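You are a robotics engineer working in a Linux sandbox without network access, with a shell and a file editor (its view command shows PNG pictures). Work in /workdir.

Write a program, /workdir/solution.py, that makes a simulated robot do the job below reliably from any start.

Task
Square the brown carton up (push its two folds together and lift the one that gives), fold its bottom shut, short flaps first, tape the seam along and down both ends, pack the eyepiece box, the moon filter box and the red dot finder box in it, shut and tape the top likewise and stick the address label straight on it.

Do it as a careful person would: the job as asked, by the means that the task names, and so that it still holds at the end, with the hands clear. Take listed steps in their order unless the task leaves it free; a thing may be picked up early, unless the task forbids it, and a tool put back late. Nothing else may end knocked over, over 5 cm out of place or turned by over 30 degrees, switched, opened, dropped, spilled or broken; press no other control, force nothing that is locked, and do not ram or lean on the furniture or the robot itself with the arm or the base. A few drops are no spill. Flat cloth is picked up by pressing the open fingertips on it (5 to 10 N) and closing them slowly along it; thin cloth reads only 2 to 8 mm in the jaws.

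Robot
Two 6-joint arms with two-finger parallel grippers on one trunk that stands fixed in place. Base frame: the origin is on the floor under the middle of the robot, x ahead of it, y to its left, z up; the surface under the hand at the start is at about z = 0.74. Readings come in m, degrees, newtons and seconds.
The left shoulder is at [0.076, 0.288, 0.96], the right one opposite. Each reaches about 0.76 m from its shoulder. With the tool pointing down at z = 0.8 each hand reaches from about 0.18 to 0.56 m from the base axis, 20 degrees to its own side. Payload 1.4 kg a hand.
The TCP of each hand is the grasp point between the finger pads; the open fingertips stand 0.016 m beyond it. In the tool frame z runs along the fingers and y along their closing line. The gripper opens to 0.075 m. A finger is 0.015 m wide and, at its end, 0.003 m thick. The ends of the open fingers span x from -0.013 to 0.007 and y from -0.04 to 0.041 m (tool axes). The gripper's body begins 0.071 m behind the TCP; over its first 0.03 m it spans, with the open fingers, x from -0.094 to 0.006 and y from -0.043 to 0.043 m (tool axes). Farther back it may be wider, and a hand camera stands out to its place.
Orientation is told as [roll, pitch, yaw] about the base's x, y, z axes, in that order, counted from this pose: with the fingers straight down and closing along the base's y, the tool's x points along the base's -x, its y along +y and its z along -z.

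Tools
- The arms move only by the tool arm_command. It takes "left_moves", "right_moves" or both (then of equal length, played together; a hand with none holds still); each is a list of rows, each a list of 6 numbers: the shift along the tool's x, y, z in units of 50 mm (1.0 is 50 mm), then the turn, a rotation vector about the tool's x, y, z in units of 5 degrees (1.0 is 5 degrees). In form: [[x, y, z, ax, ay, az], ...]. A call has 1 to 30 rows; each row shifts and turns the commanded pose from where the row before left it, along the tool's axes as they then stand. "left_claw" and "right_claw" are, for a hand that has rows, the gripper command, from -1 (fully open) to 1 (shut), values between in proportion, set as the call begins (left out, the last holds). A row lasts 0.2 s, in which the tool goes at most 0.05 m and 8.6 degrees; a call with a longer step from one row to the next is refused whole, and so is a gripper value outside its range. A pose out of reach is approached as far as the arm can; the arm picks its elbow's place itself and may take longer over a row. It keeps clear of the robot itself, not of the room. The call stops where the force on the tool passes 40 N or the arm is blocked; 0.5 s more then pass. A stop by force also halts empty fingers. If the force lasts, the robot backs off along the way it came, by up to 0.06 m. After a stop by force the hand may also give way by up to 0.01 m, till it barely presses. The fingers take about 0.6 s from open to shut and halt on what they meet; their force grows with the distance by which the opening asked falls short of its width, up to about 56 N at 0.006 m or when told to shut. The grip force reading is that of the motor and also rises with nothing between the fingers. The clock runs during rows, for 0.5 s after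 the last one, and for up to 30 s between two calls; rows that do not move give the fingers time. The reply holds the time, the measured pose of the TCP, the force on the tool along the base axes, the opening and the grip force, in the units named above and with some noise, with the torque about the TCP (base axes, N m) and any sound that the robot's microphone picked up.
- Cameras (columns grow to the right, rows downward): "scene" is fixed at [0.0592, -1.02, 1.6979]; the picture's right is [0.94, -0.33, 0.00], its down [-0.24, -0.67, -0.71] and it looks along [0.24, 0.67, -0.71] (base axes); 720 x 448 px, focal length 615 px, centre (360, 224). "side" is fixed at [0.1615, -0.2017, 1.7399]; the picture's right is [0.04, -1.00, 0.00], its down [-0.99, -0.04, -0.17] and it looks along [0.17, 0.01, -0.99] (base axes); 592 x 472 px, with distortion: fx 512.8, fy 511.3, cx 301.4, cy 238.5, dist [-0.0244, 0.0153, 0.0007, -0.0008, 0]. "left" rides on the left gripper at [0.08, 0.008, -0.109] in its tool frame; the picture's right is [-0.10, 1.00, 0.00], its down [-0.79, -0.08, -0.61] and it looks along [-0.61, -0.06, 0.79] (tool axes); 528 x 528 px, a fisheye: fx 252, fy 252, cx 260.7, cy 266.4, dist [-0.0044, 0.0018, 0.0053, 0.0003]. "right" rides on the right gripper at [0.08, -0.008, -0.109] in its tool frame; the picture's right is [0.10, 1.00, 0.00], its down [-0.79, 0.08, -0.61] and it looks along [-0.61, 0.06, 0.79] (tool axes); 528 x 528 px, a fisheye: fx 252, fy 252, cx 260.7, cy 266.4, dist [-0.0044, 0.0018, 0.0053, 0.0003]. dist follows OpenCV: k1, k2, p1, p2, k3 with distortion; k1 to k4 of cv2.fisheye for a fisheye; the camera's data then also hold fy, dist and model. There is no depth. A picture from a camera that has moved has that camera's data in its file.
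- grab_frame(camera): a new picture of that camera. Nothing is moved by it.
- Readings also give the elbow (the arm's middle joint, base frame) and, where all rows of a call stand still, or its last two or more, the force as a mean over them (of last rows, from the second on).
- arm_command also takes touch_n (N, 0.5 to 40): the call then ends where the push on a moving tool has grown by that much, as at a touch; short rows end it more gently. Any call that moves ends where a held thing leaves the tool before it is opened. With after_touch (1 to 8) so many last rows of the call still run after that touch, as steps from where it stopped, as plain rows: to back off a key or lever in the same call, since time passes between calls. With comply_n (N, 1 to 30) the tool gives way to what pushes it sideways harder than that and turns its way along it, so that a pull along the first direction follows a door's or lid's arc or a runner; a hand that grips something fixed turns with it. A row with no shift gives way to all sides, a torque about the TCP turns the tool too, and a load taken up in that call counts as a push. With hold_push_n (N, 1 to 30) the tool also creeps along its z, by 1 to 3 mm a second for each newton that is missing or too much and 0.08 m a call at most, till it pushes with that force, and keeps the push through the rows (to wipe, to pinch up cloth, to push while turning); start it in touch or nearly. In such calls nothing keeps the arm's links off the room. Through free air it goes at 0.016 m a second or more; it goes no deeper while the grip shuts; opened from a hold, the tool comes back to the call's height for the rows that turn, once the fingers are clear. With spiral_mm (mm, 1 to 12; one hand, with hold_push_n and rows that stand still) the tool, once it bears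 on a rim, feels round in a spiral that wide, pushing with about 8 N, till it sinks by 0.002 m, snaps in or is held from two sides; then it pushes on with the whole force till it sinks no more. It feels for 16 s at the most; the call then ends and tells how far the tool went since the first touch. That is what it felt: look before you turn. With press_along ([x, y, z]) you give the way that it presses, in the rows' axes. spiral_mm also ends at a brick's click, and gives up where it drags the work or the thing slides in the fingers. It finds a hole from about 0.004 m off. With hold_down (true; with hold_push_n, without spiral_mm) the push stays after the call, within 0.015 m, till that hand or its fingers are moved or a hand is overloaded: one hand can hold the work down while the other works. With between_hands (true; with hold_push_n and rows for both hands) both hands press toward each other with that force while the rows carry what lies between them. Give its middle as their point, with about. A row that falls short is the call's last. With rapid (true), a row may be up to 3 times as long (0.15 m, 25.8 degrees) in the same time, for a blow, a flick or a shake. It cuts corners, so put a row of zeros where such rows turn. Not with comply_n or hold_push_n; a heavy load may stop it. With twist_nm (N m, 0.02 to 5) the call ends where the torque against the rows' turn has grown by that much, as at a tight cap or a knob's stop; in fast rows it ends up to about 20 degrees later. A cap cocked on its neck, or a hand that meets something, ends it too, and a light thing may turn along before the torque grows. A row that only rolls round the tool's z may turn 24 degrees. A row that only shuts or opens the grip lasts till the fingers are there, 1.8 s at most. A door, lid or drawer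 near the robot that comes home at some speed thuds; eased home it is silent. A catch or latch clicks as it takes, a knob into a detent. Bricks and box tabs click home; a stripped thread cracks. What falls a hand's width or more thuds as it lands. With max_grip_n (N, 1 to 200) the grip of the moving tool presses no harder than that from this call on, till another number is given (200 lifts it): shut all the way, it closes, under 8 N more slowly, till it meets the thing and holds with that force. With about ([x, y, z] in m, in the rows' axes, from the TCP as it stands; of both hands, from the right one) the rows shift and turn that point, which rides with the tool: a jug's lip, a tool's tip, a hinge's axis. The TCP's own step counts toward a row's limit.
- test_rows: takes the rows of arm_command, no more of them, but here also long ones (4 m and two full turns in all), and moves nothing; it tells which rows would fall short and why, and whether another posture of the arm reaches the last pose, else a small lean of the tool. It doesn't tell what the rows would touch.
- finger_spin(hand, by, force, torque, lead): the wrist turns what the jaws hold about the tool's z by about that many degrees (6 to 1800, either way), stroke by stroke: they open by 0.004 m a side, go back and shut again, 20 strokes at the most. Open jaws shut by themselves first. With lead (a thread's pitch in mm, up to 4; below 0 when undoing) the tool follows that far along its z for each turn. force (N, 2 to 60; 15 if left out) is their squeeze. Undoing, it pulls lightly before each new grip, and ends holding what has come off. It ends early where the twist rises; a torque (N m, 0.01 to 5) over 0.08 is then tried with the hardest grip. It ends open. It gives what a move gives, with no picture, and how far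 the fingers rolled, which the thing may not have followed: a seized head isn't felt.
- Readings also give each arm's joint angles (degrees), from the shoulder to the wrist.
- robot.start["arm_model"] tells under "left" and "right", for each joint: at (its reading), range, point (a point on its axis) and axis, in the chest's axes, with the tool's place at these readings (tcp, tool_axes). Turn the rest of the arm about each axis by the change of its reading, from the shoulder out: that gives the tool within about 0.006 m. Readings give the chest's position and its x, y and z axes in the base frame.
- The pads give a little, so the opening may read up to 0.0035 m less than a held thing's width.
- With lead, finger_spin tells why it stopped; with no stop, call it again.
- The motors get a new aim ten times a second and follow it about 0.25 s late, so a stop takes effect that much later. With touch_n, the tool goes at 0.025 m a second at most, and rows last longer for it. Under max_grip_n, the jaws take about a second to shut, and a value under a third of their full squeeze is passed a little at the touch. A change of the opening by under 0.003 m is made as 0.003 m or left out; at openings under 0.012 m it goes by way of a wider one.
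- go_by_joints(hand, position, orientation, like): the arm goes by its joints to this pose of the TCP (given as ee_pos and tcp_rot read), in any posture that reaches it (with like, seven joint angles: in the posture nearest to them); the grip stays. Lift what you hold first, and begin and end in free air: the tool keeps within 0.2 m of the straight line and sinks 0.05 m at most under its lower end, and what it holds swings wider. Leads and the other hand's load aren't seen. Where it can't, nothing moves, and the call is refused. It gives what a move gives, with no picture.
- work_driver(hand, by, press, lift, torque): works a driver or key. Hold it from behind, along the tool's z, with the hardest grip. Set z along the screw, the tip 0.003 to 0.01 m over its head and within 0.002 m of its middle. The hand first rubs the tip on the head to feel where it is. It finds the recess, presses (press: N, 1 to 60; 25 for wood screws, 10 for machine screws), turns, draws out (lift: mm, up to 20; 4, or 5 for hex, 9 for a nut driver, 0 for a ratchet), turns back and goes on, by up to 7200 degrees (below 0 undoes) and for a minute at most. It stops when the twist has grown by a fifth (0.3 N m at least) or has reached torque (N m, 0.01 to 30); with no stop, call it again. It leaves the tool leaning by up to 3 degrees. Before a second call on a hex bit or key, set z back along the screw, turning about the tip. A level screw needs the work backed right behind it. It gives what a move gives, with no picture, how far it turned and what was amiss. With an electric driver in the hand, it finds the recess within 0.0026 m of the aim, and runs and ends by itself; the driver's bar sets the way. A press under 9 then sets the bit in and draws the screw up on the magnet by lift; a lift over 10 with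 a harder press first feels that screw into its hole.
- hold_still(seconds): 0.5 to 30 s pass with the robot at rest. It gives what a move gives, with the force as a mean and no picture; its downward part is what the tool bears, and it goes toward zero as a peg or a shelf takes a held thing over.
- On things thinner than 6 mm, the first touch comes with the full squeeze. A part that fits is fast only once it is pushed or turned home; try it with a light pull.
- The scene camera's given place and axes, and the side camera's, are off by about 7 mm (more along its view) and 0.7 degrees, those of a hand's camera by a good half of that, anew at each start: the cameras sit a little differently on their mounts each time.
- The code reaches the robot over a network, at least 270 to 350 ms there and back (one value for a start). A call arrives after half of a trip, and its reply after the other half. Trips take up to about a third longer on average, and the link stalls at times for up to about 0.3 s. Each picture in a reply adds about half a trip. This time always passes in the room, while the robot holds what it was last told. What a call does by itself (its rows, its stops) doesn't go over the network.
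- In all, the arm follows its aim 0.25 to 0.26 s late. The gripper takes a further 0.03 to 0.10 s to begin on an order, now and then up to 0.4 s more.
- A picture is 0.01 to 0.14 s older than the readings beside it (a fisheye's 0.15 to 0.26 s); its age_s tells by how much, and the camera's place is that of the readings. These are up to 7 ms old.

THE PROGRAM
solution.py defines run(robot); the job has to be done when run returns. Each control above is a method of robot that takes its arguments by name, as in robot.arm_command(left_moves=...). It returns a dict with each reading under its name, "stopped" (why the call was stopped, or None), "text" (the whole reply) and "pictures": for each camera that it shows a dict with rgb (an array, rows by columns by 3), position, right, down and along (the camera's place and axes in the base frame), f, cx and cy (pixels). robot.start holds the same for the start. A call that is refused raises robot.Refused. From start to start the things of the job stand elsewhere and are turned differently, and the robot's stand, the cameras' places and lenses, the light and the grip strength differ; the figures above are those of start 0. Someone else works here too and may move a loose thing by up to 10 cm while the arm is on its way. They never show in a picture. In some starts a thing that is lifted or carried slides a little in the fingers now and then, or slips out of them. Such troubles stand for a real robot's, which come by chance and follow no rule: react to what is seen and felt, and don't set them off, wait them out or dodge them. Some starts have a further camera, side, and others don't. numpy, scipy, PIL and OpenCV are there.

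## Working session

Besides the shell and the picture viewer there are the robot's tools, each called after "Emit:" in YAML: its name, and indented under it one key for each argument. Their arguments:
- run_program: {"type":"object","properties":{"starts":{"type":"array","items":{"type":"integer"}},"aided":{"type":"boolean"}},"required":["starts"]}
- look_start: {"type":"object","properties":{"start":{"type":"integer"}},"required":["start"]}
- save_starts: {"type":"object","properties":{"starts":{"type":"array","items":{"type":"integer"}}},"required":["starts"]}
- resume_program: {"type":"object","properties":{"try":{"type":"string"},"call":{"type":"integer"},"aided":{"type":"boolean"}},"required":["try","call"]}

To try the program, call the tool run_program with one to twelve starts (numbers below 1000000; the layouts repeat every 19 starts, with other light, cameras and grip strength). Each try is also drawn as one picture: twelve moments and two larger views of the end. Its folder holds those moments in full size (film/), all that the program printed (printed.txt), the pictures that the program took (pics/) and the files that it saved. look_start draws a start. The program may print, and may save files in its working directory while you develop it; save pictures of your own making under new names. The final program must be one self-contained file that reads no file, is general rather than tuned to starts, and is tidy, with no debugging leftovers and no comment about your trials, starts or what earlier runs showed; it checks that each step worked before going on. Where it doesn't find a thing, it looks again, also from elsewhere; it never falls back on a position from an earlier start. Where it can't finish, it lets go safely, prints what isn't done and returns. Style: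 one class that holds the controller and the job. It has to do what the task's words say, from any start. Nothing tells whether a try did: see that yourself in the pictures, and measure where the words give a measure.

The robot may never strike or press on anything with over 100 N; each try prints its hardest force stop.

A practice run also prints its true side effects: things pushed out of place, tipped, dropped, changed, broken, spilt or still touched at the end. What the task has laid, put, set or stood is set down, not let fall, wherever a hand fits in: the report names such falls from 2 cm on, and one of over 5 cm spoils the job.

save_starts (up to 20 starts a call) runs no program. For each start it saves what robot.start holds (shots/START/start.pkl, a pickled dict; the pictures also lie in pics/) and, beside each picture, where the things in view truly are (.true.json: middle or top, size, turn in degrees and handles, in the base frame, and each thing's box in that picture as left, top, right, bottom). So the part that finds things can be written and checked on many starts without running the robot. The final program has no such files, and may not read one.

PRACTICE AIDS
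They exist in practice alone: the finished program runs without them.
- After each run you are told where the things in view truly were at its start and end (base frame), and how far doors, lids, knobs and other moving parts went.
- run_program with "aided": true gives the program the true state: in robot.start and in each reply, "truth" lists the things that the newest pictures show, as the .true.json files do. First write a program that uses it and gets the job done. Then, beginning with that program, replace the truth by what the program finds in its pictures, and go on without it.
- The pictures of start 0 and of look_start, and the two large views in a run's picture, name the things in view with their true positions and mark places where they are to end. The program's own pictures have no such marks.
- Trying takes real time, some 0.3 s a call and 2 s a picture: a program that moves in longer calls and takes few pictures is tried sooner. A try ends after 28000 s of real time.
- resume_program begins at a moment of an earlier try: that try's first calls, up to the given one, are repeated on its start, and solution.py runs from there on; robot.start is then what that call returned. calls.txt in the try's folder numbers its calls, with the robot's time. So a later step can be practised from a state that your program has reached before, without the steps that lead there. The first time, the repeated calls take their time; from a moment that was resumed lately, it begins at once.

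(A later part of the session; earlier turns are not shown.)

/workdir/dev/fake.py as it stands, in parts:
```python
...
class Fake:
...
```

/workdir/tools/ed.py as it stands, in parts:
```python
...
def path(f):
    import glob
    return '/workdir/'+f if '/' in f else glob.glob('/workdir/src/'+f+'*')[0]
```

```bash
cd /workdir; sed -n 1,380p src/g_job.py
```

```text
    # ------------------------------------------------------------ choosing places

    def room(self, thing, *but):
        """The gap between the thing and the nearest other one, the table apart."""
        return distance(thing.points, self.boxes("table", *but)).min()

    def inside_edge(self, thing, along, across):
        """How far the given extent of the thing, along and across its yaw, stays from the table's front edge."""
        return thing.centre[0] - abs(along * cos(thing.yaw)) - abs(across * sin(thing.yaw)) - self.things["table"].centre[0]

    @staticmethod
    def rated(options, rate, most):
        """Of (cost, option) pairs, the one that costs least once what rate gives for its option is added."""
        best = (np.inf, None)
        for count, (cost, option) in enumerate(sorted(options, key=lambda pair: pair[0])):
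            if cost > best[0] - 0.5 or count >= most * (1 if best[0] < cost + 8 else 4):
                break
            best = min(best, (cost + rate(option), option), key=lambda pair: pair[0])
        return best

    def cheapest(self, options, rate, most=25):
        best = self.rated(options, rate, most)[1]
        if best is None:
            raise Unfinished("there is no place where the hands can get at the work")
        return best

    def best_way(self, ways, but=("carton",), beside=False):
        """The cheapest of several lists of reaches, planned."""
        return self.cheapest([(0, way) for way in ways], lambda way: self.plan(*way, but=but, beside=beside))

    def flat_places(self):
        """Places for the flat carton, each after how far it would have to be drawn."""
        for x, y, yaw in itertools.product(np.arange(0.33, 0.53, 0.02), np.arange(-0.3, -0.08, 0.015), (-100, -90, -80)):
            there = self.carton.changed([0, 1, 3], (x, y, yaw))
            if self.inside_edge(there, 0.18, 0.05) > 0.02:
                yield (norm(there.centre - self.carton.centre) + abs(yaw - self.carton.yaw) * 0.002) / 0.05, there

    def squaring_cost(self, carton):
        lack = max(0.02 - min(self.room(lying(carton, corner), "carton") for corner in (2, 25)), 0)
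        return plan(squaring(self.hands, carton), self.boxes("carton")) + (lack / 0.008) ** 2 - 4 if lack < 0.018 else np.inf

    def stations(self, height):
        """Places for the upright carton where it can be shut and taped, each after how likely that is to be hard."""
        for x, y, yaw in itertools.product(np.arange(0.32, 0.57, 0.02), np.arange(-0.225, -0.02, 0.015), range(121, 142, 4)):
            carton = Thing(carton_parts, (x, y, height), yaw, shape=[90] + [0] * 8)
            aside = y + 0.145 - 0.008 * (yaw - 130) + 0.25 * (x - 0.4) - 0.4 * (STANDING - height)
            inside, room = self.inside_edge(carton, 0.11, 0.08), self.room(carton, "carton")
            if abs(aside) < 0.07 and inside > -0.035 and room > 0.01:
                lack = np.hypot(max(0.06 - room, 0), max(0.005 - inside, 0))
                yield (lack / 0.02) ** 2 + (aside / 0.03) ** 2 + ((x - 0.41) / 0.06) ** 2 + ((yaw - 129) / 8) ** 2, carton

    def station(self, height):
        key = round(height, 2)
        if key not in self.best_stations:
            self.best_stations[key] = self.cheapest(self.stations(height), self.shutting_cost, 15)
        return self.best_stations[key]

    # ------------------------------------------------------------ squaring the carton and standing it up

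    def drag(self, target):
        reaches = dragging(self.hands, self.carton, target)
        self.begin(*self.best_way([reaches]))
        self.carry_on(reaches, 1, 3)
        self.carry_on(reaches, 3, speed=STEADY)
        self.track(target)

    def push_folds(self, slant):
        """Pushes the carton's two folds together and lifts the one that gives."""
        def span():
            return norm(self.where(lifter, lifter.steps[4]) - self.where(stop, stop.steps[4]))

        stop, lifter = reaches = self.best_way([squaring(self.hands, self.carton, slant)])
        carton, along = self.carton, heading(self.carton.yaw)
        self.begin(*reaches)
        self.feel({reach: reach.steps[1] for reach in reaches})
        opened = self.carry_on(reaches, 2, 4) and span() > norm(np.subtract(*folds(carton))) - 0.8 * OVERLAP
        if opened:
            for reach in reaches:
                reach.bias += along * dot(self.where(reach, reach.steps[4]) - reach.steps[4].point, along)
            self.carry_on(reaches, 4, 8, 0.06, rest=3)
            before = span()
            opened = self.carry_on(reaches, 8, 12, 0.07) and (0.012 if carton.state[CORNER] < 30 else -0.02) < before - span() < 0.05
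        if opened:
            self.carry_on(reaches, 12, None, 0.08, rest=3)
            self.withdraw({LEFT: 0.005 * Z, RIGHT: 0.15 * along})
            carton = carton.changed(slice(2), (carton.centre + self.where(stop, stop.steps[4]) - folds(carton)[0])[:2])
        else:
            self.follow({reach: [reach.steps[4]._replace(force=ZERO)] for reach in reaches}, 0.07)
        self.withdraw({LEFT: 0.02 * Z - 0.02 * along, RIGHT: 0.02 * Z + 0.02 * along})
        self.track(*(lying(carton, corner) for corner in np.arange(2, 68, 5)[::-1 if opened else 1]))

    def overbend(self):
        """Takes the walls so far past square that they spring back to about square."""
        reaches = self.best_way([overbending(self.hands, self.carton)])
        self.begin(*reaches)
        self.carry_on(reaches, 1, 3)
        self.carry_on(reaches, 3, 7, 0.06)
        self.carry_on(reaches, 7, 10, 0.12)
        self.call("hold_still", seconds=8 if self.carton.state[CORNER] > 70 else 3)
        self.carry_on(reaches, 10, speed=STEADY)
        self.track(*(lying(self.carton, corner) for corner in range(88, 30, -5)))

    def make_room(self):
        """Draws the flat carton to where its folds are good to get at, and first moves the gun away if it is too near."""
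        cost, target = self.rated(self.flat_places(), self.squaring_cost, 250)
        if cost > 6 and not self.gun_home and distance((target or self.carton).points, self.things["gun"].boxes).min() < 0.07:
            self.find("gun", RIGHT)
            self.move_gun(self.gun_aside())
            self.track(self.carton)
            target = None
        target = target or self.cheapest(self.flat_places(), self.squaring_cost, 250)
        for _ in range(3):
            if self.squaring_cost(self.carton) < self.squaring_cost(target) + 4:
                return
            self.drag(target)

    def square(self):
        for slant in (-7, -11, -3):
            if self.carton.state[CORNER] < 15:
                self.make_room()
            if self.carton.state[CORNER] < 52:
                self.push_folds(slant)
            if 52 <= self.carton.state[CORNER] < 81:
                self.overbend()
            if self.carton.state[CORNER] >= 81:
                return
        if self.carton.state[CORNER] < 76:
            raise Unfinished("the carton could not be squared")

    def swing(self, cartons, pivot, gain=0.0):
        """Carries the carton, between two fingertips, through these poses and lets go."""
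        def span():
            return norm(np.subtract(*(self.where(reach, reach.steps[1]) for reach in reaches)))

        reaches = self.best_way([squeezing(self.hands, cartons, pivot, follow) for follow in (1, 0.7, 0.4)])
        self.begin(*reaches)
        self.settle({reach: reach.steps[0] for reach in reaches})
        self.carry_on(reaches, 1, 3)
        self.feel({reach: reach.steps[2] for reach in reaches})
        held = span()
        for index in range(3, len(cartons) + 2):
            if not self.carry_on(reaches, index, index + 1, 0.07, gain=gain) or span() < held - 0.025:
                break
        self.follow({reach: [reach.steps[index]._replace(force=ZERO)] for reach in reaches})
        self.withdraw({reach.hand.name: -0.03 * reach.steps[index].way for reach in reaches})

    def shutting_cost(self, carton):
        """What it costs to tape the seam and, where they still stand, to fold the flaps that are hard to get at."""
        boxes, flaps = self.boxes("carton"), carton.state[FLAPS:]
        cost = sum(plan(way, boxes) for way in taping(self.hands, carton))
        for flap, folded in ((FAR, ENDS), (RIGHT_END, [LEFT_END])):
            if cost < np.inf and flaps[flap] < FOLDED:
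                before = flaps_at(carton, folded, 90 if flap == FAR else 55)
                cost += min(plan(folding(self.hands, before, name, flap), boxes) for name in HANDS)
        if cost < np.inf and flaps[RIGHT_END] < 80:
            cost += plan(overfolding(self.hands, flaps_at(carton, ENDS, 55)), boxes)
        return cost

    def shift(self, target):
        """Shifts the upright carton as far towards the target as the hands can take it in one go."""
        def poses(share):
            return [between(self.carton, target, part) for part in np.linspace(0, share, 4)]

        share = self.cheapest([(12 * (1 - share), share) for share in (1, 0.7, 0.5, 0.3)], lambda share: min(
            plan(squeezing(self.hands, poses(share), ZERO, follow), self.boxes("carton")) for follow in (1, 0.4)))
        cartons = poses(share)
        across = cartons[-1].axes[:, 1]
        self.swing(cartons + cartons[-1:], ZERO, 0.7 * np.outer(across, across))
        self.track(cartons[-1])

    def bring_to_station(self):
        for worse in (4, 4, 7, 12, FEASIBLE):
            if (cost := self.shutting_cost(self.carton)) < 8:
                return
            station = self.carton.changed(slice(4), self.station(self.carton.centre[2]).state[:4])
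            if cost < self.shutting_cost(station) + worse:
                return
            self.shift(station)
        raise Unfinished("the carton could not be brought to where it can be shut and taped")

    def raisings(self, start, end):
        """Ways to take the lying carton by its upper long flap and to stand it up, each after what it costs."""
        swept = [box for carton in raising(start, end, 0) for box in carton.boxes]
        return [((bend / 7) ** 2, [pinching(self.hands[name], raising(start, end, bend), NEAR, aside), waiting(self.hands[OTHER[name]], swept)])
                for bend, aside, name in itertools.product((0, 5, 9, 14), (0, -0.05, 0.05), HANDS)]

    def stand_up(self, choose_place):
        """Stands the lying carton at a place with the end up that faces the robot."""
        if not self.lies():
            return
        start, station = self.carton, choose_place()
        end = start.changed(slice(6), station.state[:6]).changed(3, station.yaw - 180)
        holder, idle = self.cheapest(self.raisings(self.carton, end), lambda way: self.plan(*way, but=["carton"]))
        self.begin(holder, idle)
        self.settle({holder: holder.steps[0]})
        self.settle({holder: holder.steps[1]})
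        self.grip(holder.hand.set(0), 35)
        self.carry_on([holder], 2, -2, STEADY)
        self.close_in({holder: holder.steps[-2]})
        self.grip(holder.hand)
        self.carry_on([holder], -1, speed=STEADY)
        self.track(end.changed(3, station.yaw), scans=() if end.state[FLAPS + 4] else [(CORNER, range(70, 111, 3))], instead=start)
        if self.lies():
            raise Unfinished("the carton did not stand up")

    def lies(self):
        return self.carton.state[5] == 90

    def lay_down(self):
        """Lays the carton, which stands on its top flaps, on a long wall with those flaps towards the robot."""
        if self.lies():
            return
        standing, station = self.carton, self.packing_place()
        start = Thing(carton_parts, self.carton.centre, self.carton.yaw - 180, 0, 180, [90] + [0] * 4 + [90] * 4)
        boxes, options = self.boxes("carton"), []
        pivot, upright = vec(0, 0.035, -0.02), start.changed(slice(6), station.state[:6] - 180 * np.eye(6)[3])
        for x, y, yaw in itertools.product(np.arange(0.46, 0.59, 0.015), np.arange(-0.24, -0.03, 0.02), (-90, -80, -70, -60)):
            end = start.changed(slice(6), (x, y, GROUND + WIDTH / 2, yaw, 0, 90))
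            if self.inside_edge(end, 0.105, 0.126) > 0.01:
                options.append((((x - 0.48) / 0.03) ** 2 + ((y - start.centre[1]) / 0.07) ** 2 + ((yaw + 75) / 20) ** 2, end))

        def rate(end):
            poses = laying(start, end)
            lack = max(0.03 - min(self.room(pose, "carton") for pose in poses[1::2]), 0)
            cost = (lack / 0.008) ** 2 + (plan(squeezing(self.hands, poses, pivot, 0.7), boxes) if lack < 0.022 else np.inf)
            return cost + min(plan(way, boxes) + bend for bend, way in self.raisings(end, upright)[::6]) if cost < FEASIBLE else np.inf

        end = self.rated(options, rate, 30)[1]
        if end:
            self.swing(laying(start, end), pivot)
            self.track(end, instead=standing)
        else:
            self.shift(self.station(STANDING))
        if not self.lies():
            raise Unfinished("the carton does not lie yet")

    # ------------------------------------------------------------ flaps

    def bend(self, ways, seconds):
        """Takes the fingertips round with their flaps, harder where those lag, and after some seconds back again."""
        reaches = self.best_way(ways)
        folds = [reach for reach in reaches if isinstance(reach, Fold)]
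        self.begin(*reaches)
        self.settle({reach: reach.steps[1] for reach in reaches})
        angles, goal, wall = [np.mean([fold.start for fold in folds])], folds[0].goal, self.carton.boxes[folds[0].flap].axes
        lead = angles[0] - 8
        for fold in folds:
            fold.effort = 0.0
        while angles[-1] < goal - 4 and (len(angles) < 7 or angles[-1] > angles[-6] + 5):
            lead = min(lead + 16, angles[-1] + 16, goal)
            steps = {reach: reach.step(lead) for reach in reaches}
            if not self.follow({reach: [step] for reach, step in steps.items()}, 0.06):
                break
            tips = {reach: self.where(reach, step, FLEX) for reach, step in steps.items()}
            shift = sum(tips[reach] - reach.point for reach in reaches if reach not in folds) * np.ones(3) @ wall[:, 1] * wall[:, 1]
            angles.append(np.mean([fold.angle(tips[fold] - shift) for fold in folds]))
            for reach in reaches:
                miss = (reach.step(angles[-1]).point - tips[reach]) @ wall
                reach.bias = np.clip(reach.bias + wall @ (miss * (0.7, 0.5, 0.25)), -0.04, 0.04)
            for fold in folds:
                fold.effort = np.clip(fold.effort + 0.1 * (lead - angles[-1]), -1, 5)
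        self.call("hold_still", seconds=seconds)
        for reach in reaches:
            reach.bias = ZERO
        back = np.linspace(angles[-1], 0.45 * angles[-1], 5)
        self.follow({reach: [*(reach.step(angle, 0.003) for angle in back), reach.step(back[-1], 0.02, 0.02)] for reach in reaches}, STEADY)
        rest, flaps = np.interp(seconds, (0, 4, 10), (0.52, 0.6, 0.63)) * angles[-1], [fold.flap for fold in folds]
        self.track(flaps_at(self.carton, flaps, rest),
                   scans=[(FLAPS + flap, np.arange(rest + 5, min(angles[0], rest - 20) - 4, -4)) for flap in flaps])

    def grip(self, hand, force=200):
        """Opens or shuts a hand where it stands and returns the opening that it reaches."""
        self.hands[hand.name] = hand
        claw = 1 if hand.held else 1 - 2 * hand.width / OPEN
        self.call("arm_command", **{f"{hand.name}_moves": [[0] * 6] * 4, f"{hand.name}_claw": claw}, max_grip_n=force)
        return self.reading[f"{hand.name}_grip_width"]

    def fold(self, flaps, least, seconds):
        """Folds each of the flaps that is not yet at the least angle."""
        for flap in flaps:
            if self.carton.state[FLAPS + flap] < least:
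                self.bend([folding(self.hands, self.carton, name, flap) for name in HANDS], seconds)
                self.check_flaps([flap], least)

    def check_flaps(self, flaps, least):
        if min(self.carton.state[FLAPS + flap] for flap in flaps) < least:
            raise Unfinished("a flap sprang back")

    def fold_short_flaps(self):
        """The long flaps only get over the short ones if those rest level."""
        self.bring_to_station()
        self.fold(ENDS, 30, 0.5)
        for _ in range(2):
            self.bend([overfolding(self.hands, self.carton)], 9)
            if min(self.carton.state[FLAPS + flap] for flap in ENDS) > 86:
                return
        self.check_flaps(ENDS, 80)

    def fold_long_flaps(self):
        self.bring_to_station()
        self.fold((FAR, NEAR), FOLDED, 2)

    # ------------------------------------------------------------ taking things and putting them down

    def take(self, name, hand, ways, width, weight=0.0, force=200):
        """Takes a thing in the best of the given ways and lifts it."""
        self.park(OTHER[hand])
        reach, = self.best_way([[way] for way in ways], [name], beside=True)
        self.begin(reach)
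        thing = self.aim_at(name, reach)
        above, around = reach.steps[:2]
        self.follow({reach: [above, around._replace(point=around.point + 0.012 * Z)]}, STEADY)
        self.settle({reach: around})
        arm = self.arm(hand)
        if abs(self.grip(reach.hand.set(width, in_tool(thing, arm.tcp, arm.axes), weight), force) - width) > 0.007:
            self.grip(reach.hand)
            self.follow({reach: [above]}, STEADY)
            raise Unfinished(f"the fingers missed the {name}")
        self.load = Load(name, hand, self.things.pop(name), reach.hand.width)
        self.follow({reach: [above]}, 0.06)

    def set_down(self, reach, opening):
        """Lowers the load from the last step of the reach, which is just above its place, and lets go."""
        holding, last = reach.hand, reach.steps[-1]
        self.hands[holding.name] = holding.set(holding.width, holding.held)
        self.follow({reach: [last._replace(point=last.point - (HOVER + 0.006) * Z)]})
        self.grip(holding.set(opening))
        self.things[self.load.name], self.load = holding.held.posed(last.point - HOVER * Z, last.twist).changed([4, 5], 0), None
        self.follow({reach: reach.steps[::-1]}, 0.12)

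    def put(self, target):
        reach = placing(self.hands[self.load.hand], [raised(target, 0.06), raised(target, HOVER)])
        self.begin(reach)
        self.close_in({reach: reach.steps[0]})
        self.carry_on([reach], 1, speed=STEADY)
        self.set_down(reach, self.load.opening)

    def park(self, *names):
        self.begin(*self.best_way([[waiting(self.hands[name]) for name in names]], (), len(names) == 1))

    # ------------------------------------------------------------ packing

    def stowage(self, name):
        """The place for a box: beside the first one that was packed, or on top of it."""
        (along, *rest), offset = STOWAGE[name], self.packed[0][0] if self.packed else 0
        return along + np.clip(0.7 * offset, -0.005, 0.006), *rest

    def stowing_costs(self, name, carton):
        """What it costs to stow the box with each of the grips."""
        box, boxes, costs = Thing(solid, ZERO, shape=self.things[name].state[6:]), self.boxes(name, "carton") + carton.boxes, {}
        for grip in STOWING_GRIPS:
            holding = self.hands[LEFT].set(box.state[6] + 0.006, in_tool(box, *box_grip(box, *grip)))
            costs[grip] = self.rated(stowing(holding, carton, *self.stowage(name)), lambda reach: plan([reach], boxes), 30)[0]
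        return costs

    def box_ways(self, boxes, costs):
        """Ways to take a box, given in one or more poses, with each of the grips, whose further costs are given."""
        for (grip, cost), flip in itertools.product(costs.items(), (0, 180)):
            reach = taking(self.hands[LEFT].set(boxes[0].state[6] + 0.012), [box.changed(3, box.yaw + flip) for box in boxes],
                           box_grip(boxes[0], *grip))
            reach.dislike += cost
            yield reach

    def taking_cost(self, name, boxes, costs, carton):
        return min(plan([way], self.boxes(name, "carton") + carton.boxes) for way in self.box_ways(boxes, costs))

    def packing_place(self):
        """A place for the open carton where the left hand can reach its floor and, if possible, the goods beside it."""
        station, options = flaps_at(self.cheapest(self.stations(RESTING), lambda _: 0), range(4, 8), 90), []
        for x, y, yaw in itertools.product(np.arange(0.3, 0.53, 0.02), np.arange(-0.21, 0.02, 0.02), range(105, 156, 10)):
            carton = station.changed([0, 1, 3], (x, y, yaw))
            beyond = max(np.hypot(x - 0.06, y - 0.3) - 0.49, 0)
            if beyond < 0.1 and self.inside_edge(carton, 0.11, 0.08) > -0.01 and (room := self.room(carton, "carton")) > 0.025:
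                options.append(((beyond / 0.035) ** 2 + (max(0.08 - room, 0) / 0.02) ** 2 + (norm(carton.centre - station.centre) / 0.1) ** 2, carton))

        def rate(carton):
            total = plan(squeezing(self.hands, [carton], ZERO, 1), self.boxes("carton"))
            for name in GOODS:
                if total < np.inf:
```

```bash
cd /workdir; sed -n 380,730p src/g_job.py; cat /tmp/o1 | tail -12
```

```text
                if total < np.inf:
                    costs = self.stowing_costs(name, carton)
                    total += min(self.taking_cost(name, [self.things[name]], costs, carton), min(costs.values()) + 9)
            return total

        return self.cheapest(options, rate)

    def restage(self, name, costs):
        """Moves a box to a free place on the table from which it can be taken for stowing."""
        box, options = self.things[name], []
        for x, y, yaw in itertools.product(np.arange(0.26, 0.5, 0.03), np.arange(0.1, 0.42, 0.03), range(-90, 91, 30)):
            there = box.changed(slice(4), (x, y, TABLE + box.state[8] / 2, box.yaw + yaw))
            if self.inside_edge(there, 0.02, 0.05) > 0.02 and self.room(there, name) > 0.03:
                options.append(((norm(there.centre - box.centre) / 0.15) ** 2 + (yaw / 90) ** 2, there))
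        leans = {(lean, box.state[7] / 2): (lean / 30) ** 2 for lean in range(-45, 31, 15)}
        there = self.cheapest(options, lambda there: self.taking_cost(name, [there], costs, self.carton)
                              + self.taking_cost(name, [box, there], leans, self.carton))
        self.take(name, LEFT, self.box_ways([box, there], leans), box.state[6], force=35)
        self.put(there)
        self.find(name, LEFT)

    def lower_in(self, name):
        width, costs = self.things[name].state[6], self.stowing_costs(name, self.carton)
        if self.taking_cost(name, [self.things[name]], costs, self.carton) > min(costs.values()) + 7:
            self.restage(name, costs)
        self.take(name, LEFT, self.box_ways([self.things[name]], costs), width, force=35)
        reach = self.cheapest(stowing(self.hands[LEFT], self.carton, *self.stowage(name)), lambda reach: self.plan(reach, beside=True), 30)
        self.begin(reach)
        self.aim_at("carton", reach)
        self.settle({reach: reach.steps[1]}, STEADY)
        self.carry_on([reach], 2, speed=0.06)
        if self.where(reach, reach.steps[2])[2] > reach.steps[2].point[2] + 0.025:
            self.follow({reach: reach.steps[1::-1]}, STEADY)
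            raise Unfinished(f"the {name} caught on its way into the carton")
        self.set_down(reach, width + 0.006)

    def stow(self, name):
        def place():
            return (self.things[name].centre - self.carton.centre) @ self.carton.axes

        def inside():
            return (abs(place()) < vec(LENGTH, WIDTH, HEIGHT) / 2).all()

        try:
            self.find(name, LEFT)
        except Unfinished:
            if not inside():  # A box that was set down inside and shows nowhere else lies in the shade of the walls.
                raise
        if not inside():
            self.lower_in(name)
            sight = self.track(self.carton, sides={LEFT: Z})
            box, score = sight.locate([raised(self.things[name], -0.008)], (0.035, 0.035, 30), (0.01, 0.01, 0.004, 5), self.carton.boxes)
            if score < 0.25:
                raise Unfinished(f"the {name} does not show in the carton")
            self.things[name] = box
        self.packed.append(place())
        del self.things[name]

    # ------------------------------------------------------------ taping

    def gun_rest(self):
        """A place near the gun's own where it lies turned so that it can be taken for taping."""
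        home, options = self.gun_home or self.things["gun"], []
        for x, y, yaw in itertools.product(np.arange(-0.09, 0.03, 0.02), np.arange(-0.02, 0.09, 0.02), range(35, 76, 10)):
            gun = home.changed([0, 1, 3], (*(home.centre[:2] + (x, y)), yaw))
            if self.inside_edge(gun, 0, 0) > 0.06:
                options.append(((max(0.12 - self.room(gun, "gun"), 0) / 0.03) ** 2 + (np.hypot(x, y - 0.02) / 0.05) ** 2, gun))
        boxes = self.boxes("gun")
        return self.cheapest(options, lambda gun: sum(plan(self.gun_ways([gun], grip), boxes) for grip in (TURNING_GRIP, TAPING_GRIP)), 60)

    def gun_aside(self):
        """A place for the gun farther from the middle of the table."""
        gun = self.things["gun"]
        places = [gun.changed(slice(4), gun.state[:4] + (x, y, 0, yaw))
                  for x, y, yaw in itertools.product((0, -0.02, 0.02), (-0.09, -0.07, -0.05), (0, 15, -15))]
        return self.cheapest([(max(0.09 + there.centre[1] - gun.centre[1], 0) / 0.01, there) for there in places
                              if self.inside_edge(there, 0, 0) > 0.1],
                             lambda there: plan(self.gun_ways([gun, there], TURNING_GRIP), self.boxes("gun")))

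    def gun_ways(self, guns, grip):
        return [taking(self.hands[RIGHT].set(GUN_OPENING), guns, grip)]

    def take_gun(self, grip, *targets):
        self.take("gun", RIGHT, self.gun_ways([self.things["gun"], *targets], grip), HANDLE, GUN_WEIGHT)
        self.gun_home = self.gun_home or self.load.origin

    def move_gun(self, target):
        self.take_gun(TURNING_GRIP, target)
        self.put(target)
        self.find("gun", RIGHT)

    def return_gun(self):
        if self.gun_home:
            self.find("gun", RIGHT)
            self.move_gun(self.gun_home)
            gun = self.things["gun"]
            if norm(gun.centre - self.gun_home.centre) > 0.025 or abs(wrapped(gun.yaw - self.gun_home.yaw)) > 15:
                raise Unfinished("the gun is not back in its place")

    def line_up(self, *guns):
        """Looks along the seam at the gun and makes up for how far its roller is to one side. Says whether it sits as it was taken."""
        arm, held, holding, across = self.arm(RIGHT), self.held(RIGHT), self.hands[RIGHT], heading(self.carton.yaw + 90)
        roller, spread = held.centre + held.axes @ ROLLER, vec(0.012, 0.012, 0.008, 3, 3, 3)
        gun = Thing(partial(placed, held.boxes, -roller, np.eye(3)), roller)
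        self.face(roller + 0.04 * Z, {LEFT: heading(self.carton.yaw) + 0.8 * Z}, 0.2)
        self.hands[RIGHT] = holding.set(holding.width)
        sight = self.glance([LEFT])
        self.hands[RIGHT] = holding
        carton = sight.locate([self.carton], (0.014, 0.014, 0), others=gun.boxes)[0]
        gun = sight.locate([gun], (0.03, 0.03, 0), spread, carton.boxes)[0]
        (carton, gun), scores = sight.fit([carton, gun], [ON_TABLE, spread], reaches=(3, 2, 2))
        error = (gun.centre - carton.centre) @ carton.axes[:, 1] - (roller - self.carton.centre) @ across
        if min(scores) > 0.33:
            for reach in guns:
                reach.at = (roller + error * across - arm.tcp) @ arm.axes
        return scores[1] > 0.33 and abs(error) < 0.028

    def roll(self, gun, steps, speed=GENTLE, rest=0):
        """Rolls the gun through the steps and steers it back onto the seam after each."""
        across = heading(self.carton.yaw + 90)
        for step in steps:
            self.follow({gun: [step]}, speed, 0.7 * np.outer(across, across), rest)

    def roll_onto_top(self, gun, below, above, on):
        """Feels for the wall at the step below its edge, and rolls round that edge, higher each time it catches."""
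        seam = heading(self.carton.yaw)
        self.roll(gun, [below], 0.07)
        start = self.where(gun, below)
        gun.bias = gun.bias + seam * dot(start - below.point, seam)
        for lift in range(4):
            self.follow({gun: [above._replace(point=above.point + lift * (0.005 * Z + 0.004 * seam))]}, 0.03)
            if dot(self.where(gun, above) - start, seam) > 0.011:
                self.roll(gun, [on._replace(point=on.point + lift * 0.004 * seam)])
                if dot(self.where(gun, on) - start, seam) > 0.014:
                    return
        raise Unfinished("the gun's roller caught on an edge")

    def roll_off_top(self, gun, edge):
        """Rolls on till the roller drops off the top, and takes its last place there for the edge."""
        seam, top = heading(self.carton.yaw), self.where(gun, edge)
        for shift in np.arange(-0.016, 0.05, 0.011):
            self.roll(gun, [edge._replace(point=edge.point + shift * seam)])
            if self.where(gun, edge)[2] < top[2] - 0.008:
                miss = top + PLY * Z - edge.point
                gun.bias = gun.bias + seam * dot(miss, seam) + Z * miss[2]
                return
            top = self.where(gun, edge)
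        raise Unfinished("the gun's roller did not get off the top")

    def hold_down(self, reach, step):
        """Brings a fingertip straight down on the step's place, and only then presses."""
        self.close_in({reach: lifted(step, 0.02)}, STEADY, 0.004)
        self.follow({reach: [lifted(step, 0, 0.1), step]}, STEADY)

    def lay_tape(self):
        (gun, astride), (onward, beside) = stages = taping(self.hands, self.carton)
        for reaches in stages:
            self.plan(*reaches, but=["carton"])
        seam = heading(self.carton.yaw)
        self.begin(gun, astride)
        self.settle({gun: gun.steps[0]})
        if not self.line_up(gun, onward) and not self.failed:
            raise Unfinished("the gun has turned in the fingers")
        self.begin(astride)
        self.settle({gun: gun.steps[1], astride: astride.steps[0]}, STEADY)
        self.carry_on([astride], 1, 2, 0.06)
        self.hands[LEFT] = astride.hand.set(0.046)
        if not self.carry_on([astride], 2):
            raise Unfinished("the flaps could not be pressed shut")
        self.carton, self.sounds, free = flaps_at(self.carton, range(4), 90), "", gun.bias
        self.roll(gun, gun.steps[2:3], rest=3)
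        self.roll(gun, gun.steps[3:5])
        if "rip" not in self.sounds:
            raise Unfinished("no tape was heard to run off on the first end")
        self.roll_onto_top(gun, *gun.steps[5:8])
        self.roll(gun, gun.steps[8:])
        if norm(self.where(gun, gun.steps[-1]) - gun.steps[-1].point) > 0.04:
            raise Unfinished("the tape did not get onto the top")
        self.follow({astride: astride.steps[::-1]}, 0.12)
        self.line_up(onward)
        self.begin(beside)
        onward.bias = gun.bias + seam * dot(free - gun.bias, seam)
        self.roll(onward, onward.steps[1:4], 0.07)
        wide, close = beside.steps[4::2]
        self.hold_down(beside, wide)
        self.roll_off_top(onward, onward.steps[4])
        self.roll(onward, onward.steps[5:6])
        self.follow({beside: [lifted(wide, 0), lifted(wide, 0.02)]}, 0.12)
        self.hold_down(beside, close)
        self.roll(onward, onward.steps[6:8])
        self.carry_on([onward], 8, 10)
        self.carry_on([onward], 10, speed=STEADY)
        self.follow({beside: [lifted(close, 0), lifted(close, 0.02), beside.steps[0]]}, 0.12)

    def taped(self):
        """Whether the tape shows along the seam and down the end where it was cut."""
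        shut = flaps_at(self.carton, range(4), 90)
        sight = self.track(shut, scans=[(FLAPS + flap, range(90, 39, -10)) for flap in (FAR, NEAR)],
                           sides={**SIDES, LEFT: heading(shut.yaw) + 0.7 * Z}, away=0.25)
        spots = [(along, LID, Z) for along in np.linspace(-0.09, 0.09, 7)]
        spots += [(LENGTH / 2 + PLY, LID - down, X) for down in (0.015, 0.025, 0.035)]
        for along, up, normal in spots:
            points = self.carton.centre + vec(*[(along, across, up) for across in (-0.011, 0.011, -0.046, 0.046)]) @ self.carton.axes.T
            if sight.redder(points[:2], points[2:], self.carton.axes @ normal) < 0.2:
                return False
        self.carton = flaps_at(self.carton, range(4), 90)
        return True

    def tape(self):
        if self.carton.state[FLAPS + FAR] > 75 and self.taped():
            return
        self.fold((FAR, NEAR), FOLDED, 2)
        self.bring_to_station()
        self.find("gun", RIGHT)
        if plan(self.gun_ways([self.things["gun"]], TAPING_GRIP), self.boxes("gun")) > 8:
            self.move_gun(self.gun_rest())
        self.take_gun(TAPING_GRIP)
        self.lay_tape()
        self.put(self.load.origin)
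        if not self.taped():
            raise Unfinished("the tape does not run all the way")

    # ------------------------------------------------------------ labelling

    def label_place(self, aside):
        """The label on the top, along the seam and mostly on one flap."""
        return Thing(solid, self.carton.centre + self.carton.axes @ vec(0, aside, LID + LABEL[2]), self.carton.yaw + 90, shape=LABEL, colour="white")

    def label_way(self):
        """The best grip on the label and the best side of the seam for it."""
        def rate(option):
            return (plan([peeling(self.hands[LEFT], self.things["feeder"], option[0])], self.boxes("feeder"))
                    + plan([labelling(self.hands[LEFT], self.label_place(option[1]), option[0])], self.boxes()))

        return self.cheapest([((azimuth / 25) ** 2, (label_grip(azimuth, flip), aside))
                              for azimuth in range(-60, 46, 15) for flip in (0, 180) for aside in (0.024, -0.024)], rate, 32)

    def shows_label(self, label, sight):
        spots = label.centre + vec(*itertools.product((-0.025, 0, 0.025), (-0.01, 0.015, 0.04), [0.001])) @ label.axes.T
        return sight.share(spots, "white", self.boxes("feeder", "carton")) > 0.3

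    def peel_label(self, grip):
        feeder = self.things["feeder"]
        peeler, = self.best_way([[peeling(self.hands[LEFT], feeder, grip)]], ["feeder"], beside=True)
        self.begin(peeler)
        self.aim_at("feeder", peeler)
        self.settle({peeler: peeler.steps[1]})
        label = Thing(solid, ZERO, shape=LABEL, colour="white")
        self.grip(peeler.hand.set(0, in_tool(label, PINCH - TIP * grip[:, 2], grip)))
        self.load = Load("label", LEFT, self.held(LEFT), 0.02)
        self.carry_on([peeler], 2)

    def held(self, hand):
        """The thing in the hand, where it is now."""
        arm, held = self.arm(hand), self.hands[hand].held
        return held.posed(arm.tcp + arm.axes @ held.centre, arm.axes @ held.axes)

    def press(self, label, places):
        """Presses on the label at these places along it, and stays on the last."""
        presser, = self.best_way([[pressing(self.hands[RIGHT], label, places, 8)]], beside=True)
        self.begin(presser)
        self.carry_on([presser], 1, -1)

    def hover_label(self, goal, grip):
        layer, = self.best_way([[labelling(self.hands[LEFT], goal, grip)]], ())
        layer.hand = self.hands[LEFT]
        self.begin(layer)
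        return layer

    def stick_label(self):
        self.park(RIGHT)
        self.find("feeder", LEFT)
        grip, aside = self.label_way()
        self.peel_label(grip)
        self.hover_label(self.label_place(aside), grip)
        if self.shows_label(self.things["feeder"], self.track(self.carton, sides={RIGHT: SIDES[RIGHT]})):
            self.grip(self.hands[LEFT].set(0.02))
            self.load = None
            raise Unfinished("the label stayed on its feeder")
        goal = self.label_place(aside)
        layer = self.hover_label(goal, grip)
        self.close_in({layer: layer.steps[0]})
        layer.axes = turn(Z, wrapped(goal.yaw - self.held(LEFT).yaw, 180)) @ layer.axes
        self.carry_on([layer], 1, 4)
        self.press(goal, (0.045, 0.026, 0.007))
        self.grip(layer.hand.set(0.014))
        layer.hand, self.load = self.hands[LEFT], None
        self.carry_on([layer], 4, 5)
        self.carry_on([layer], 5, speed=STEADY)
        self.withdraw({RIGHT: 0.02 * Z})
        self.park(LEFT)
        self.press(goal, (-0.012, -0.03, -0.047))
        self.withdraw({RIGHT: 0.04 * Z})

    def check_label(self):
        sight = self.track(self.carton)
        label, score = sight.locate([self.label_place(0)], (0.05, 0.05, 20))
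        if score < 0.45 or abs(wrapped(label.yaw - self.carton.yaw - 90, 180)) > 5:
            raise Unfinished("the label is not straight on the carton")

    # ------------------------------------------------------------ the whole job

    def let_go(self):
        """Takes the hands off the work and puts a load back where it came from."""
        self.withdraw({name: 0.035 * Z - 0.02 * self.arm(name).axes[:, 2] for name in HANDS})
        if self.load:
            self.put(self.load.origin)

    def steps(self):
        def shutting(end):
            return [(f"fold the short {end} flaps", self.fold_short_flaps), (f"fold the long {end} flaps", self.fold_long_flaps),
                    (f"tape the {end}", self.tape)]

        return [("find the things", self.survey), ("square the carton up", self.square),
                ("stand it bottom up", partial(self.stand_up, partial(self.station, STANDING))), *shutting("bottom"),
                ("lay it down", self.lay_down), ("stand it on its bottom", partial(self.stand_up, self.packing_place)),
                *((f"pack the {name}", partial(self.stow, name)) for name in STOWAGE),
                *shutting("top"), ("put the tape gun back", self.return_gun), ("stick the label on", self.stick_label),
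                ("check the label", self.check_label), ("take the hands away", partial(self.park, *HANDS))]

    def do(self, words, step):
        """Tries a step till it works, a few times at most and each time in another way, and says whether it did."""
        self.failed = ()
        for attempt in range(7):
            try:
                self.begun = ()
                if attempt and "carton" in self.things:
                    self.track(self.carton)
                step()
                return True
            except Unfinished as trouble:
                print(f"Trying to {words}: {trouble}.")
            self.failed += self.begun
            with contextlib.suppress(Unfinished):
                self.let_go()
        return False

    def run(self):
        steps = self.steps()
        while steps and self.do(*steps[0]):
            del steps[0]
        if steps:
            with contextlib.suppress(Unfinished):
                self.park(*HANDS)
            print("Not done: " + "; ".join(words for words, _ in steps) + ".")


def run(robot):
    Job(robot).run()
== 211 5 t=338 cpu=66 wall=66 mem=534
-> True 5 338 211 66
LAYOUT 6
== 0 0 t=0 cpu=0 wall=0 mem=534
  36 push_f l5.3/t30a73c170 r2.9/t6a-100c170
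== 58 1 t=93 cpu=29 wall=30 mem=558
== 77 2 t=125 cpu=63 wall=64 mem=559
  95 bend r4.2/t27a-130c-152 l0.0/t18a60c60
== 132 3 t=209 cpu=68 wall=68 mem=559
== 164 4 t=251 cpu=70 wall=71 mem=559
== 252 5 t=397 cpu=73 wall=73 mem=559
-> True 5 397 252 73
```

```bash
cd /workdir; tail -8 /tmp/o1; cat /tmp/bash_jobs.1000/9b5cc580f834/stdout | tail -5; kill 4950; cat tools/dry.sh; sed -n 1,200p dev/dryrun.py | head -150; grep -n -B4 "lru_cache(64)" src/b_things.py
```

```text
  36 push_f l5.3/t30a73c170 r2.9/t6a-100c170
== 58 1 t=93 cpu=29 wall=30 mem=558
== 77 2 t=125 cpu=63 wall=64 mem=559
  95 bend r4.2/t27a-130c-152 l0.0/t18a60c60
== 132 3 t=209 cpu=68 wall=68 mem=559
== 164 4 t=251 cpu=70 wall=71 mem=559
== 252 5 t=397 cpu=73 wall=73 mem=559
-> True 5 397 252 73
--
554:        self.line_up(onward)
555-        self.begin(beside)
556-        onward.bias = gun.bias + seam * dot(free - gun.bias, seam)
557-        self.roll(onward, onward.steps[1:4], 0.07)
#!/bin/sh
# dry.sh LAYOUTS_A LAYOUTS_B STEPS [width]
cd /workdir; python dev/dryrun.py $1 $3 > /tmp/o1 2>&1 &
python dev/dryrun.py $2 $3 > /tmp/o2 2>&1; wait
cat /tmp/o1 /tmp/o2 | grep -v "^==" | tr '\n' ' ' | sed -E 's/LAYOUT/\n/g; s/  */ /g; s#/t[0-9]+a-?[0-9]+c-?[0-9]+##g; s/ [0-9]+ ([a-z_]{3,6}) ([lr][0-9i])/ \1 \2/g' | cut -c1-${4:-300}
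"""python dev/dryrun.py LAYOUTS[:AFTER_STAGE] [LAST] - kinematic dry run"""
import sys; sys.path.insert(0,'/workdir/dev')
from fake import *; from devjob import *
def dry(n,stage): return pickle.load(open(f'/tmp/dry/{n}_{stage}.pkl','rb'))
if __name__=='__main__':
  for a in sys.argv[1].split(','):
    n,*st=map(int,a.split(':'))
    print('LAYOUT',n); j=dry(n,st[0]) if st else Dev(Fake(n)); j.t0=time.process_time(); ok=j.go(None,int(sys.argv[2]) if len(sys.argv)>2 else 99); print('->',ok,j.stage,round(j.reading['time']),j.n,round(time.process_time()-j.t0),flush=True)
10-LABEL = (0.076, 0.114, 0.0006)
11-BUTT, REEL, ROLLER = vec(-0.14, -0.017, 0), vec(0.036, 0.01, 0), vec(0.1415, -0.05, 0)
12-
13-
14:@lru_cache(64)
--
131-        return edges
132-
133-
134-
135:@lru_cache(64)
```

```bash
cd /workdir; cat src/d_planning.py
```

```text
# ---------------------------------------------------------------- planning

ZERO = np.zeros(3)
JOINT_TRAVEL = vec(0.45, 0.4, 0.3, 0.33, 0.33, 0.3)
FEASIBLE = 30
GRIPPER = 68  # So many of an arm's spheres are the gripper, which the robot keeps wide of its trunk.

# The point to be at. With a way, the fingertips lead along it; work holds the boxes of the thing being worked on.
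Step = namedtuple("Step", "point way force twist work", defaults=(None, ZERO, np.eye(3), ()))


def orientations(step, spins):
    """Orientations of the tool, evenly spread between straight down and level."""
    return np.concatenate([turn(heading(azimuth), lean) @ turn(Z, np.arange(0, 360, 360 / spins)) @ TOOL_DOWN
                           for lean in np.arange(0, 89, step)
                           for azimuth in np.linspace(0, 360, max(1, int(360 * sin(lean) / step)), endpoint=False)])


ANY = orientations(9, 24)
ANY_LEAN = np.degrees(np.arccos(np.minimum(-ANY[:, 2, 2], 1)))


def apart(axes, other):
    """The angle between orientations."""
    return np.degrees(np.arccos(np.clip(((axes * other).sum((-1, -2)) - 1) / 2, -1, 1)))


def clearance(spheres, boxes):
    """The gap from each of an arm's spheres to the boxes. The last eight, above the elbow, can only meet the other arm."""
    centres, radii = spheres
    gaps = distance(centres, boxes) - radii
    gaps[..., -8:] = 1
    return gaps


def between_spheres(own, other):
    """For each of the own spheres the gap to the nearest of the others."""
    (a, own_radii), (b, other_radii) = own, other
    a, b = np.float32(a), np.float32(b)
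    gaps = b @ np.swapaxes(-2 * a, -1, -2)
    gaps += dot(a, a)[..., None, :]
    gaps += dot(b, b)[..., None]
    np.sqrt(np.abs(gaps, out=gaps), out=gaps)
    gaps -= np.float32(other_radii)[:, None]
    return gaps.min(-2) - own_radii


def forearm(spheres):
    """The spheres of the forearm and the elbow, which the robot keeps clear of its other arm even in commanded poses."""
    return spheres[0][..., -17:-8, :], spheres[1][-17:-8]


class Hand:
    """A hand with its opening and what it holds: a thing, given in the tool's frame, of some weight."""

    def __init__(self, name, calibration, width=0.0, held=None, weight=0.0):
        self.name, self.calibration, self.width, self.held, self.weight = name, calibration, width, held, weight
        self.tool = hand_spheres(name, width)
        if held:
            self.tool = np.vstack([self.tool, np.insert(held.points, 3, 0.002, 1)])

    def set(self, width, held=None, weight=0.0):
        return Hand(self.name, self.calibration, width, held, weight)

    def spheres(self, joints):
        return arm_spheres(self.name, joints, self.tool)

    def order(self, joints):
        """The readings to ask for, so that the joints truly stand so under the load."""
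        if self.held:
            arm = forward(self.name, joints)
            joints = joints + levers(arm, arm.tcp + arm.axes @ self.held.centre) @ Z * self.weight / JOINT_STIFFNESS
        return joints - self.calibration.offsets(self.name)


class Reach:
    """A hand that is to pass through steps, in one of the orientations offered, with a point of its tool."""

    def __init__(self, hand, steps, offered, dislike=0, at=ZERO, berth=0.012):
        self.hand, self.steps, self.offered, self.at, self.berth = hand, steps, offered, at, berth
        self.dislike = dislike + np.zeros(len(offered))
        self.axes, self.bias, self.cost = offered[0] if len(offered) == 1 else None, ZERO, np.inf

    def prefer(self, joints):
        """Prefers the orientations in which the first step is a short way from these joint angles."""
        way = norm((self.joints(self.steps[0], self.offered)[0] - joints) * JOINT_TRAVEL)
        self.dislike = self.dislike + np.nan_to_num(way / 0.6) ** 2

    def shun(self, failed):
        """Dislikes the orientations near those of reaches in which this hand has failed."""
        for reach in failed:
            if reach.hand.name == self.hand.name and reach.axes is not None:
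                self.dislike = self.dislike + 6 * np.exp(-(apart(self.offered, reach.axes) / 25) ** 2)

    def move_with(self, thing, moved):
        """Shifts and turns the steps along with a thing."""
        twist = moved.axes @ thing.axes.T
        self.steps = [step._replace(point=moved.centre + twist @ (step.point - thing.centre), twist=twist @ step.twist)
                      for step in self.steps]

    def working_point(self, step, axes):
        return axes @ self.at if step.way is None else fingertip(axes, step.way, self.hand.width)

    def joints(self, step, axes=None):
        """The joint angles at the step, and those from which the soft joints give way to them under its force."""
        axes, point = step.twist @ (self.axes if axes is None else axes), step.point + self.bias
        joints = inverse(self.hand.name, point - self.working_point(step, axes), axes)
        return joints, joints + levers(forward(self.hand.name, joints), point) @ step.force / JOINT_STIFFNESS

    def strain(self):
        """What each orientation costs by dislike, by nearness to the joints' limits and by giving way."""
        cost, fit = np.full(len(self.offered), np.inf), np.flatnonzero(self.dislike < FEASIBLE)
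        room, lag = np.full(len(fit), 90.0), np.zeros(len(fit))
        for step in self.steps:
            joints, pushing = self.joints(step, self.offered[fit])
            order = self.hand.order(pushing)
            room = np.minimum(room, np.minimum(leeway(self.hand.order(joints)), leeway(order) + 3))
            lag = np.maximum(lag, norm(forward(self.hand.name, order).tcp - forward(self.hand.name, joints).tcp))
            fit, room, lag = fit[room > 4], room[room > 4], lag[room > 4]
        cost[fit] = self.dislike[fit] + (np.maximum(18 - room, 0) / 6) ** 2 + (np.maximum(lag - 0.085, 0) / 0.022) ** 2
        return cost

    def postures(self, step, axes):
        """The arm's spheres at the step as it truly stands and as it is commanded."""
        joints, pushing = self.joints(step, axes)
        return self.hand.spheres(joints), self.hand.spheres(self.hand.order(pushing))

    def crowding(self, axes, boxes, others):
        """By how much the hand comes too near to the boxes, the work and the other arm, for each orientation."""
        lacks = [np.zeros((len(axes), 1))]
        for i in range(max(len(places) for places in [self.steps] + others)):
            step = self.steps[min(i, len(self.steps) - 1)]
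            spheres, commanded = self.postures(step, axes)
            berth = np.clip(0.13 * norm(spheres[0] - step.point) - 0.003, -0.003, self.berth)
            berth[..., -17:] = np.minimum(berth[..., -17:], 0.012)
            lacks += [berth - clearance(spheres, boxes + list(step.work)), 0.024 - clearance(commanded, TRUNK)[..., :GRIPPER]]
            for other, other_commanded in (places[min(i, len(places) - 1)] for places in others):
                lacks += [self.berth - between_spheres(spheres, other), 0.012 - between_spheres(forearm(commanded), other_commanded),
                          0.012 - between_spheres(commanded, forearm(other_commanded))]
        return np.hstack(lacks).max(1)

    def choose(self, strain, boxes, others):
        order, best = np.argsort(strain), (FEASIBLE, None)
        for chunk in np.split(order, [8, 32, *range(96, len(order), 128)]):
            chunk = chunk[strain[chunk] < best[0] - 0.05]
            if len(chunk):
                cost = strain[chunk] + (self.crowding(self.offered[chunk], boxes, others) / 0.003) ** 2
                best = min(best, (cost.min(), self.offered[chunk[cost.argmin()]]), key=lambda pair: pair[0])
        return best


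def plan(reaches, boxes, parked=()):
    """Gives each reach its orientation and returns the cost, which is infinite if they cannot be done."""
    strains, least = {reach: reach.strain() for reach in reaches}, np.inf
    for order in itertools.permutations(reaches):
        others, choices = [[(spheres, spheres)] for spheres in parked], {}
        for reach in order:
            cost, axes = reach.choose(strains[reach], boxes, others)
            if axes is None:
                break
            choices[reach] = cost, axes
            others.append([reach.postures(step, axes) for step in reach.steps])
        if not choices:
            break
        if len(choices) == len(reaches) and sum(cost for cost, _ in choices.values()) < least:
            least = sum(cost for cost, _ in choices.values())
            for reach in reaches:
                reach.cost, reach.axes = choices[reach]
    return least


def resampled(path, count):
    lengths = np.r_[0, np.cumsum(norm(np.diff(path, axis=0) * JOINT_TRAVEL) + 1e-9)]
    return np.transpose([np.interp(np.linspace(0, lengths[-1], count), lengths, joint) for joint in np.transpose(path)])


def route(hand, start, goal, boxes, other, berth, detour):
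    """Joint angles that lead the hand through free air from start to goal, or None."""
    def gaps(joints):
        spheres = hand.spheres(joints)
        return spheres[0], np.minimum(clearance(spheres, boxes), between_spheres(spheres, other))

    def free(joints):
        centres, gap = gaps(joints)
        needed = np.min([0.1 * norm(centres - place) + room - 0.004 for place, room in ends], 0)
        return (gap > np.minimum(needed, berth)).all(-1)

    ends, nodes, chance = [gaps(start), gaps(goal)], [], np.random.default_rng(0)
    for arm in (forward(hand.name, start), forward(hand.name, goal)):
        for back, up in ((0.04, 0), (0.09, 0), (0, 0.05), (0, 0.11), (0, 0.18), (0.05, 0.05), (0.07, 0.12)):
            nodes.append(inverse(hand.name, arm.tcp - back * arm.axes[:, 2] + up * Z, arm.axes))
    high = [nodes[3], nodes[10], start, goal, inverse(hand.name, vec(0.3, 0.3 * SIDE[hand.name], 1.05), TOOL_DOWN)]
    high = np.array([node for node in high if np.isfinite(node).all()])
    scatter = chance.dirichlet(np.full(len(high), 0.5), 240) @ high + chance.normal(0, detour, (240, 6))
    nodes = np.vstack([nodes, scatter])
    nodes = nodes[leeway(hand.order(nodes)) > 3]
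    nodes = np.vstack([start, goal, nodes[free(nodes)][:int(300 * detour)]])
    lengths, checked = norm((nodes[:, None] - nodes) * JOINT_TRAVEL) + 0.03, set()
    while len(checked) < 2000 * detour:
        before, path = dijkstra(lengths, indices=1, return_predecessors=True)[1], [0]
        if before[0] < 0:
            break
        while path[-1] != 1:
            path.append(before[path[-1]])
        for edge in zip(path, path[1:]):
            if edge not in checked:
                checked.add(edge)
                if not free(np.linspace(*nodes[list(edge)], int(lengths[edge] / 0.018) + 2)).all():
                    lengths[edge] = lengths[edge[::-1]] = np.inf
                    break
        else:
            return nodes[path]
    return None
```

```bash
cd /workdir; sed -i '134{/^$/d}' src/b_things.py; python dev/build.py; cat > /tmp/p7.py <<'E'
import sys,faulthandler; sys.path.insert(0,'/workdir/dev')
faulthandler.dump_traceback_later(25,repeat=True)
from fake import *; from devjob import *
n=int(sys.argv[1])
j=Dev(Fake(n)); j.t0=time.process_time(); ok=j.go(None,int(sys.argv[2])); print('->',ok,j.stage,round(j.reading['time']),j.n,round(time.process_time()-j.t0),flush=True)
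E
(timeout 200 python -u /tmp/p7.py 7 5 > /tmp/o7 2>&1 &) ; timeout 200 python -u /tmp/p7.py 1 5 > /tmp/o8 2>&1; sleep 2; for f in /tmp/o7 /tmp/o8; do grep -v -E "site-packages|Thread|^$|devjob|p7.py" $f | sed -E 's/ *File "[^"]*", line ([0-9]+) in (.*)/\2/' | tr '\n' ' ' | sed 's/Timeout/\n/g; s/==/\n==/g' | cut -c1-260; echo; done
```

```text
== 0 0 t=0 cpu=0 wall=0 mem=100   7 push_f l5.1/t30a83c180 r6.4/t6a-90c180 
== 29 1 t=56 cpu=12 wall=12 mem=184 
 (0:00:25)! distance clearance crowding choose plan shutting_cost rated cheapest station stand_up do 
 (0:00:25)! between_spheres crowding choose plan shutting_cost rated cheapest station stand_up do 
 (0:00:25)! between_spheres crowding choose plan <genexpr> shutting_cost rated cheapest station stand_up do 
 (0:00:25)! cross arm_spheres spheres postures crowding choose plan shutting_cost rated cheapest station stand_up do 
 (0:00:25)! forward arm_spheres spheres postures crowding choose plan shutting_cost rated cheapest station stand_up do   29 stand_ l4.0/t49a-0c-0 r0.2/t18a180c-104 
== 47 2 t=85 cpu=128 wall=128 mem=185   80 bend l0.5/t36a129c118 r6.4/t45a-103c-126 
== 97 3 t=159 cpu=134 wall=135 mem=251 
== 129 4 t=205 cpu=136 wall=137 mem=313 
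== 209 5 t=346 cpu=138 wall=139 mem=388 -> True 5 346 209 138 


== 0 0 t=0 cpu=0 wall=0 mem=100   36 push_f l9.8/t32a70c180 r8.2/t7a-56c180   48 overbe l0.3/t54a90c180 r5.3/t6a-180c-114 
== 58 1 t=95 cpu=16 wall=16 mem=216 
 (0:00:25)! forward strain plan <genexpr> shutting_cost rated cheapest station stand_up do 
 (0:00:25)! between_spheres crowding choose plan shutting_cost rated cheapest station stand_up do 
 (0:00:25)! distance clearance crowding choose plan shutting_cost rated cheapest station stand_up do 
 (0:00:25)! arm_spheres spheres postures crowding choose plan shutting_cost rated cheapest station stand_up do 
 (0:00:25)! between_spheres crowding choose plan plan <lambda> rated cheapest stand_up do 
== 74 2 t=122 cpu=129 wall=131 mem=216   91 bend r4.4/t27a-130c-152 l0.0/t18a90c59 
== 127 3 t=203 cpu=135 wall=137 mem=250 
== 159 4 t=244 cpu=138 wall=140 mem=312 
== 247 5 t=395 cpu=140 wall=141 mem=387 -> True 5 395 247 140 
```

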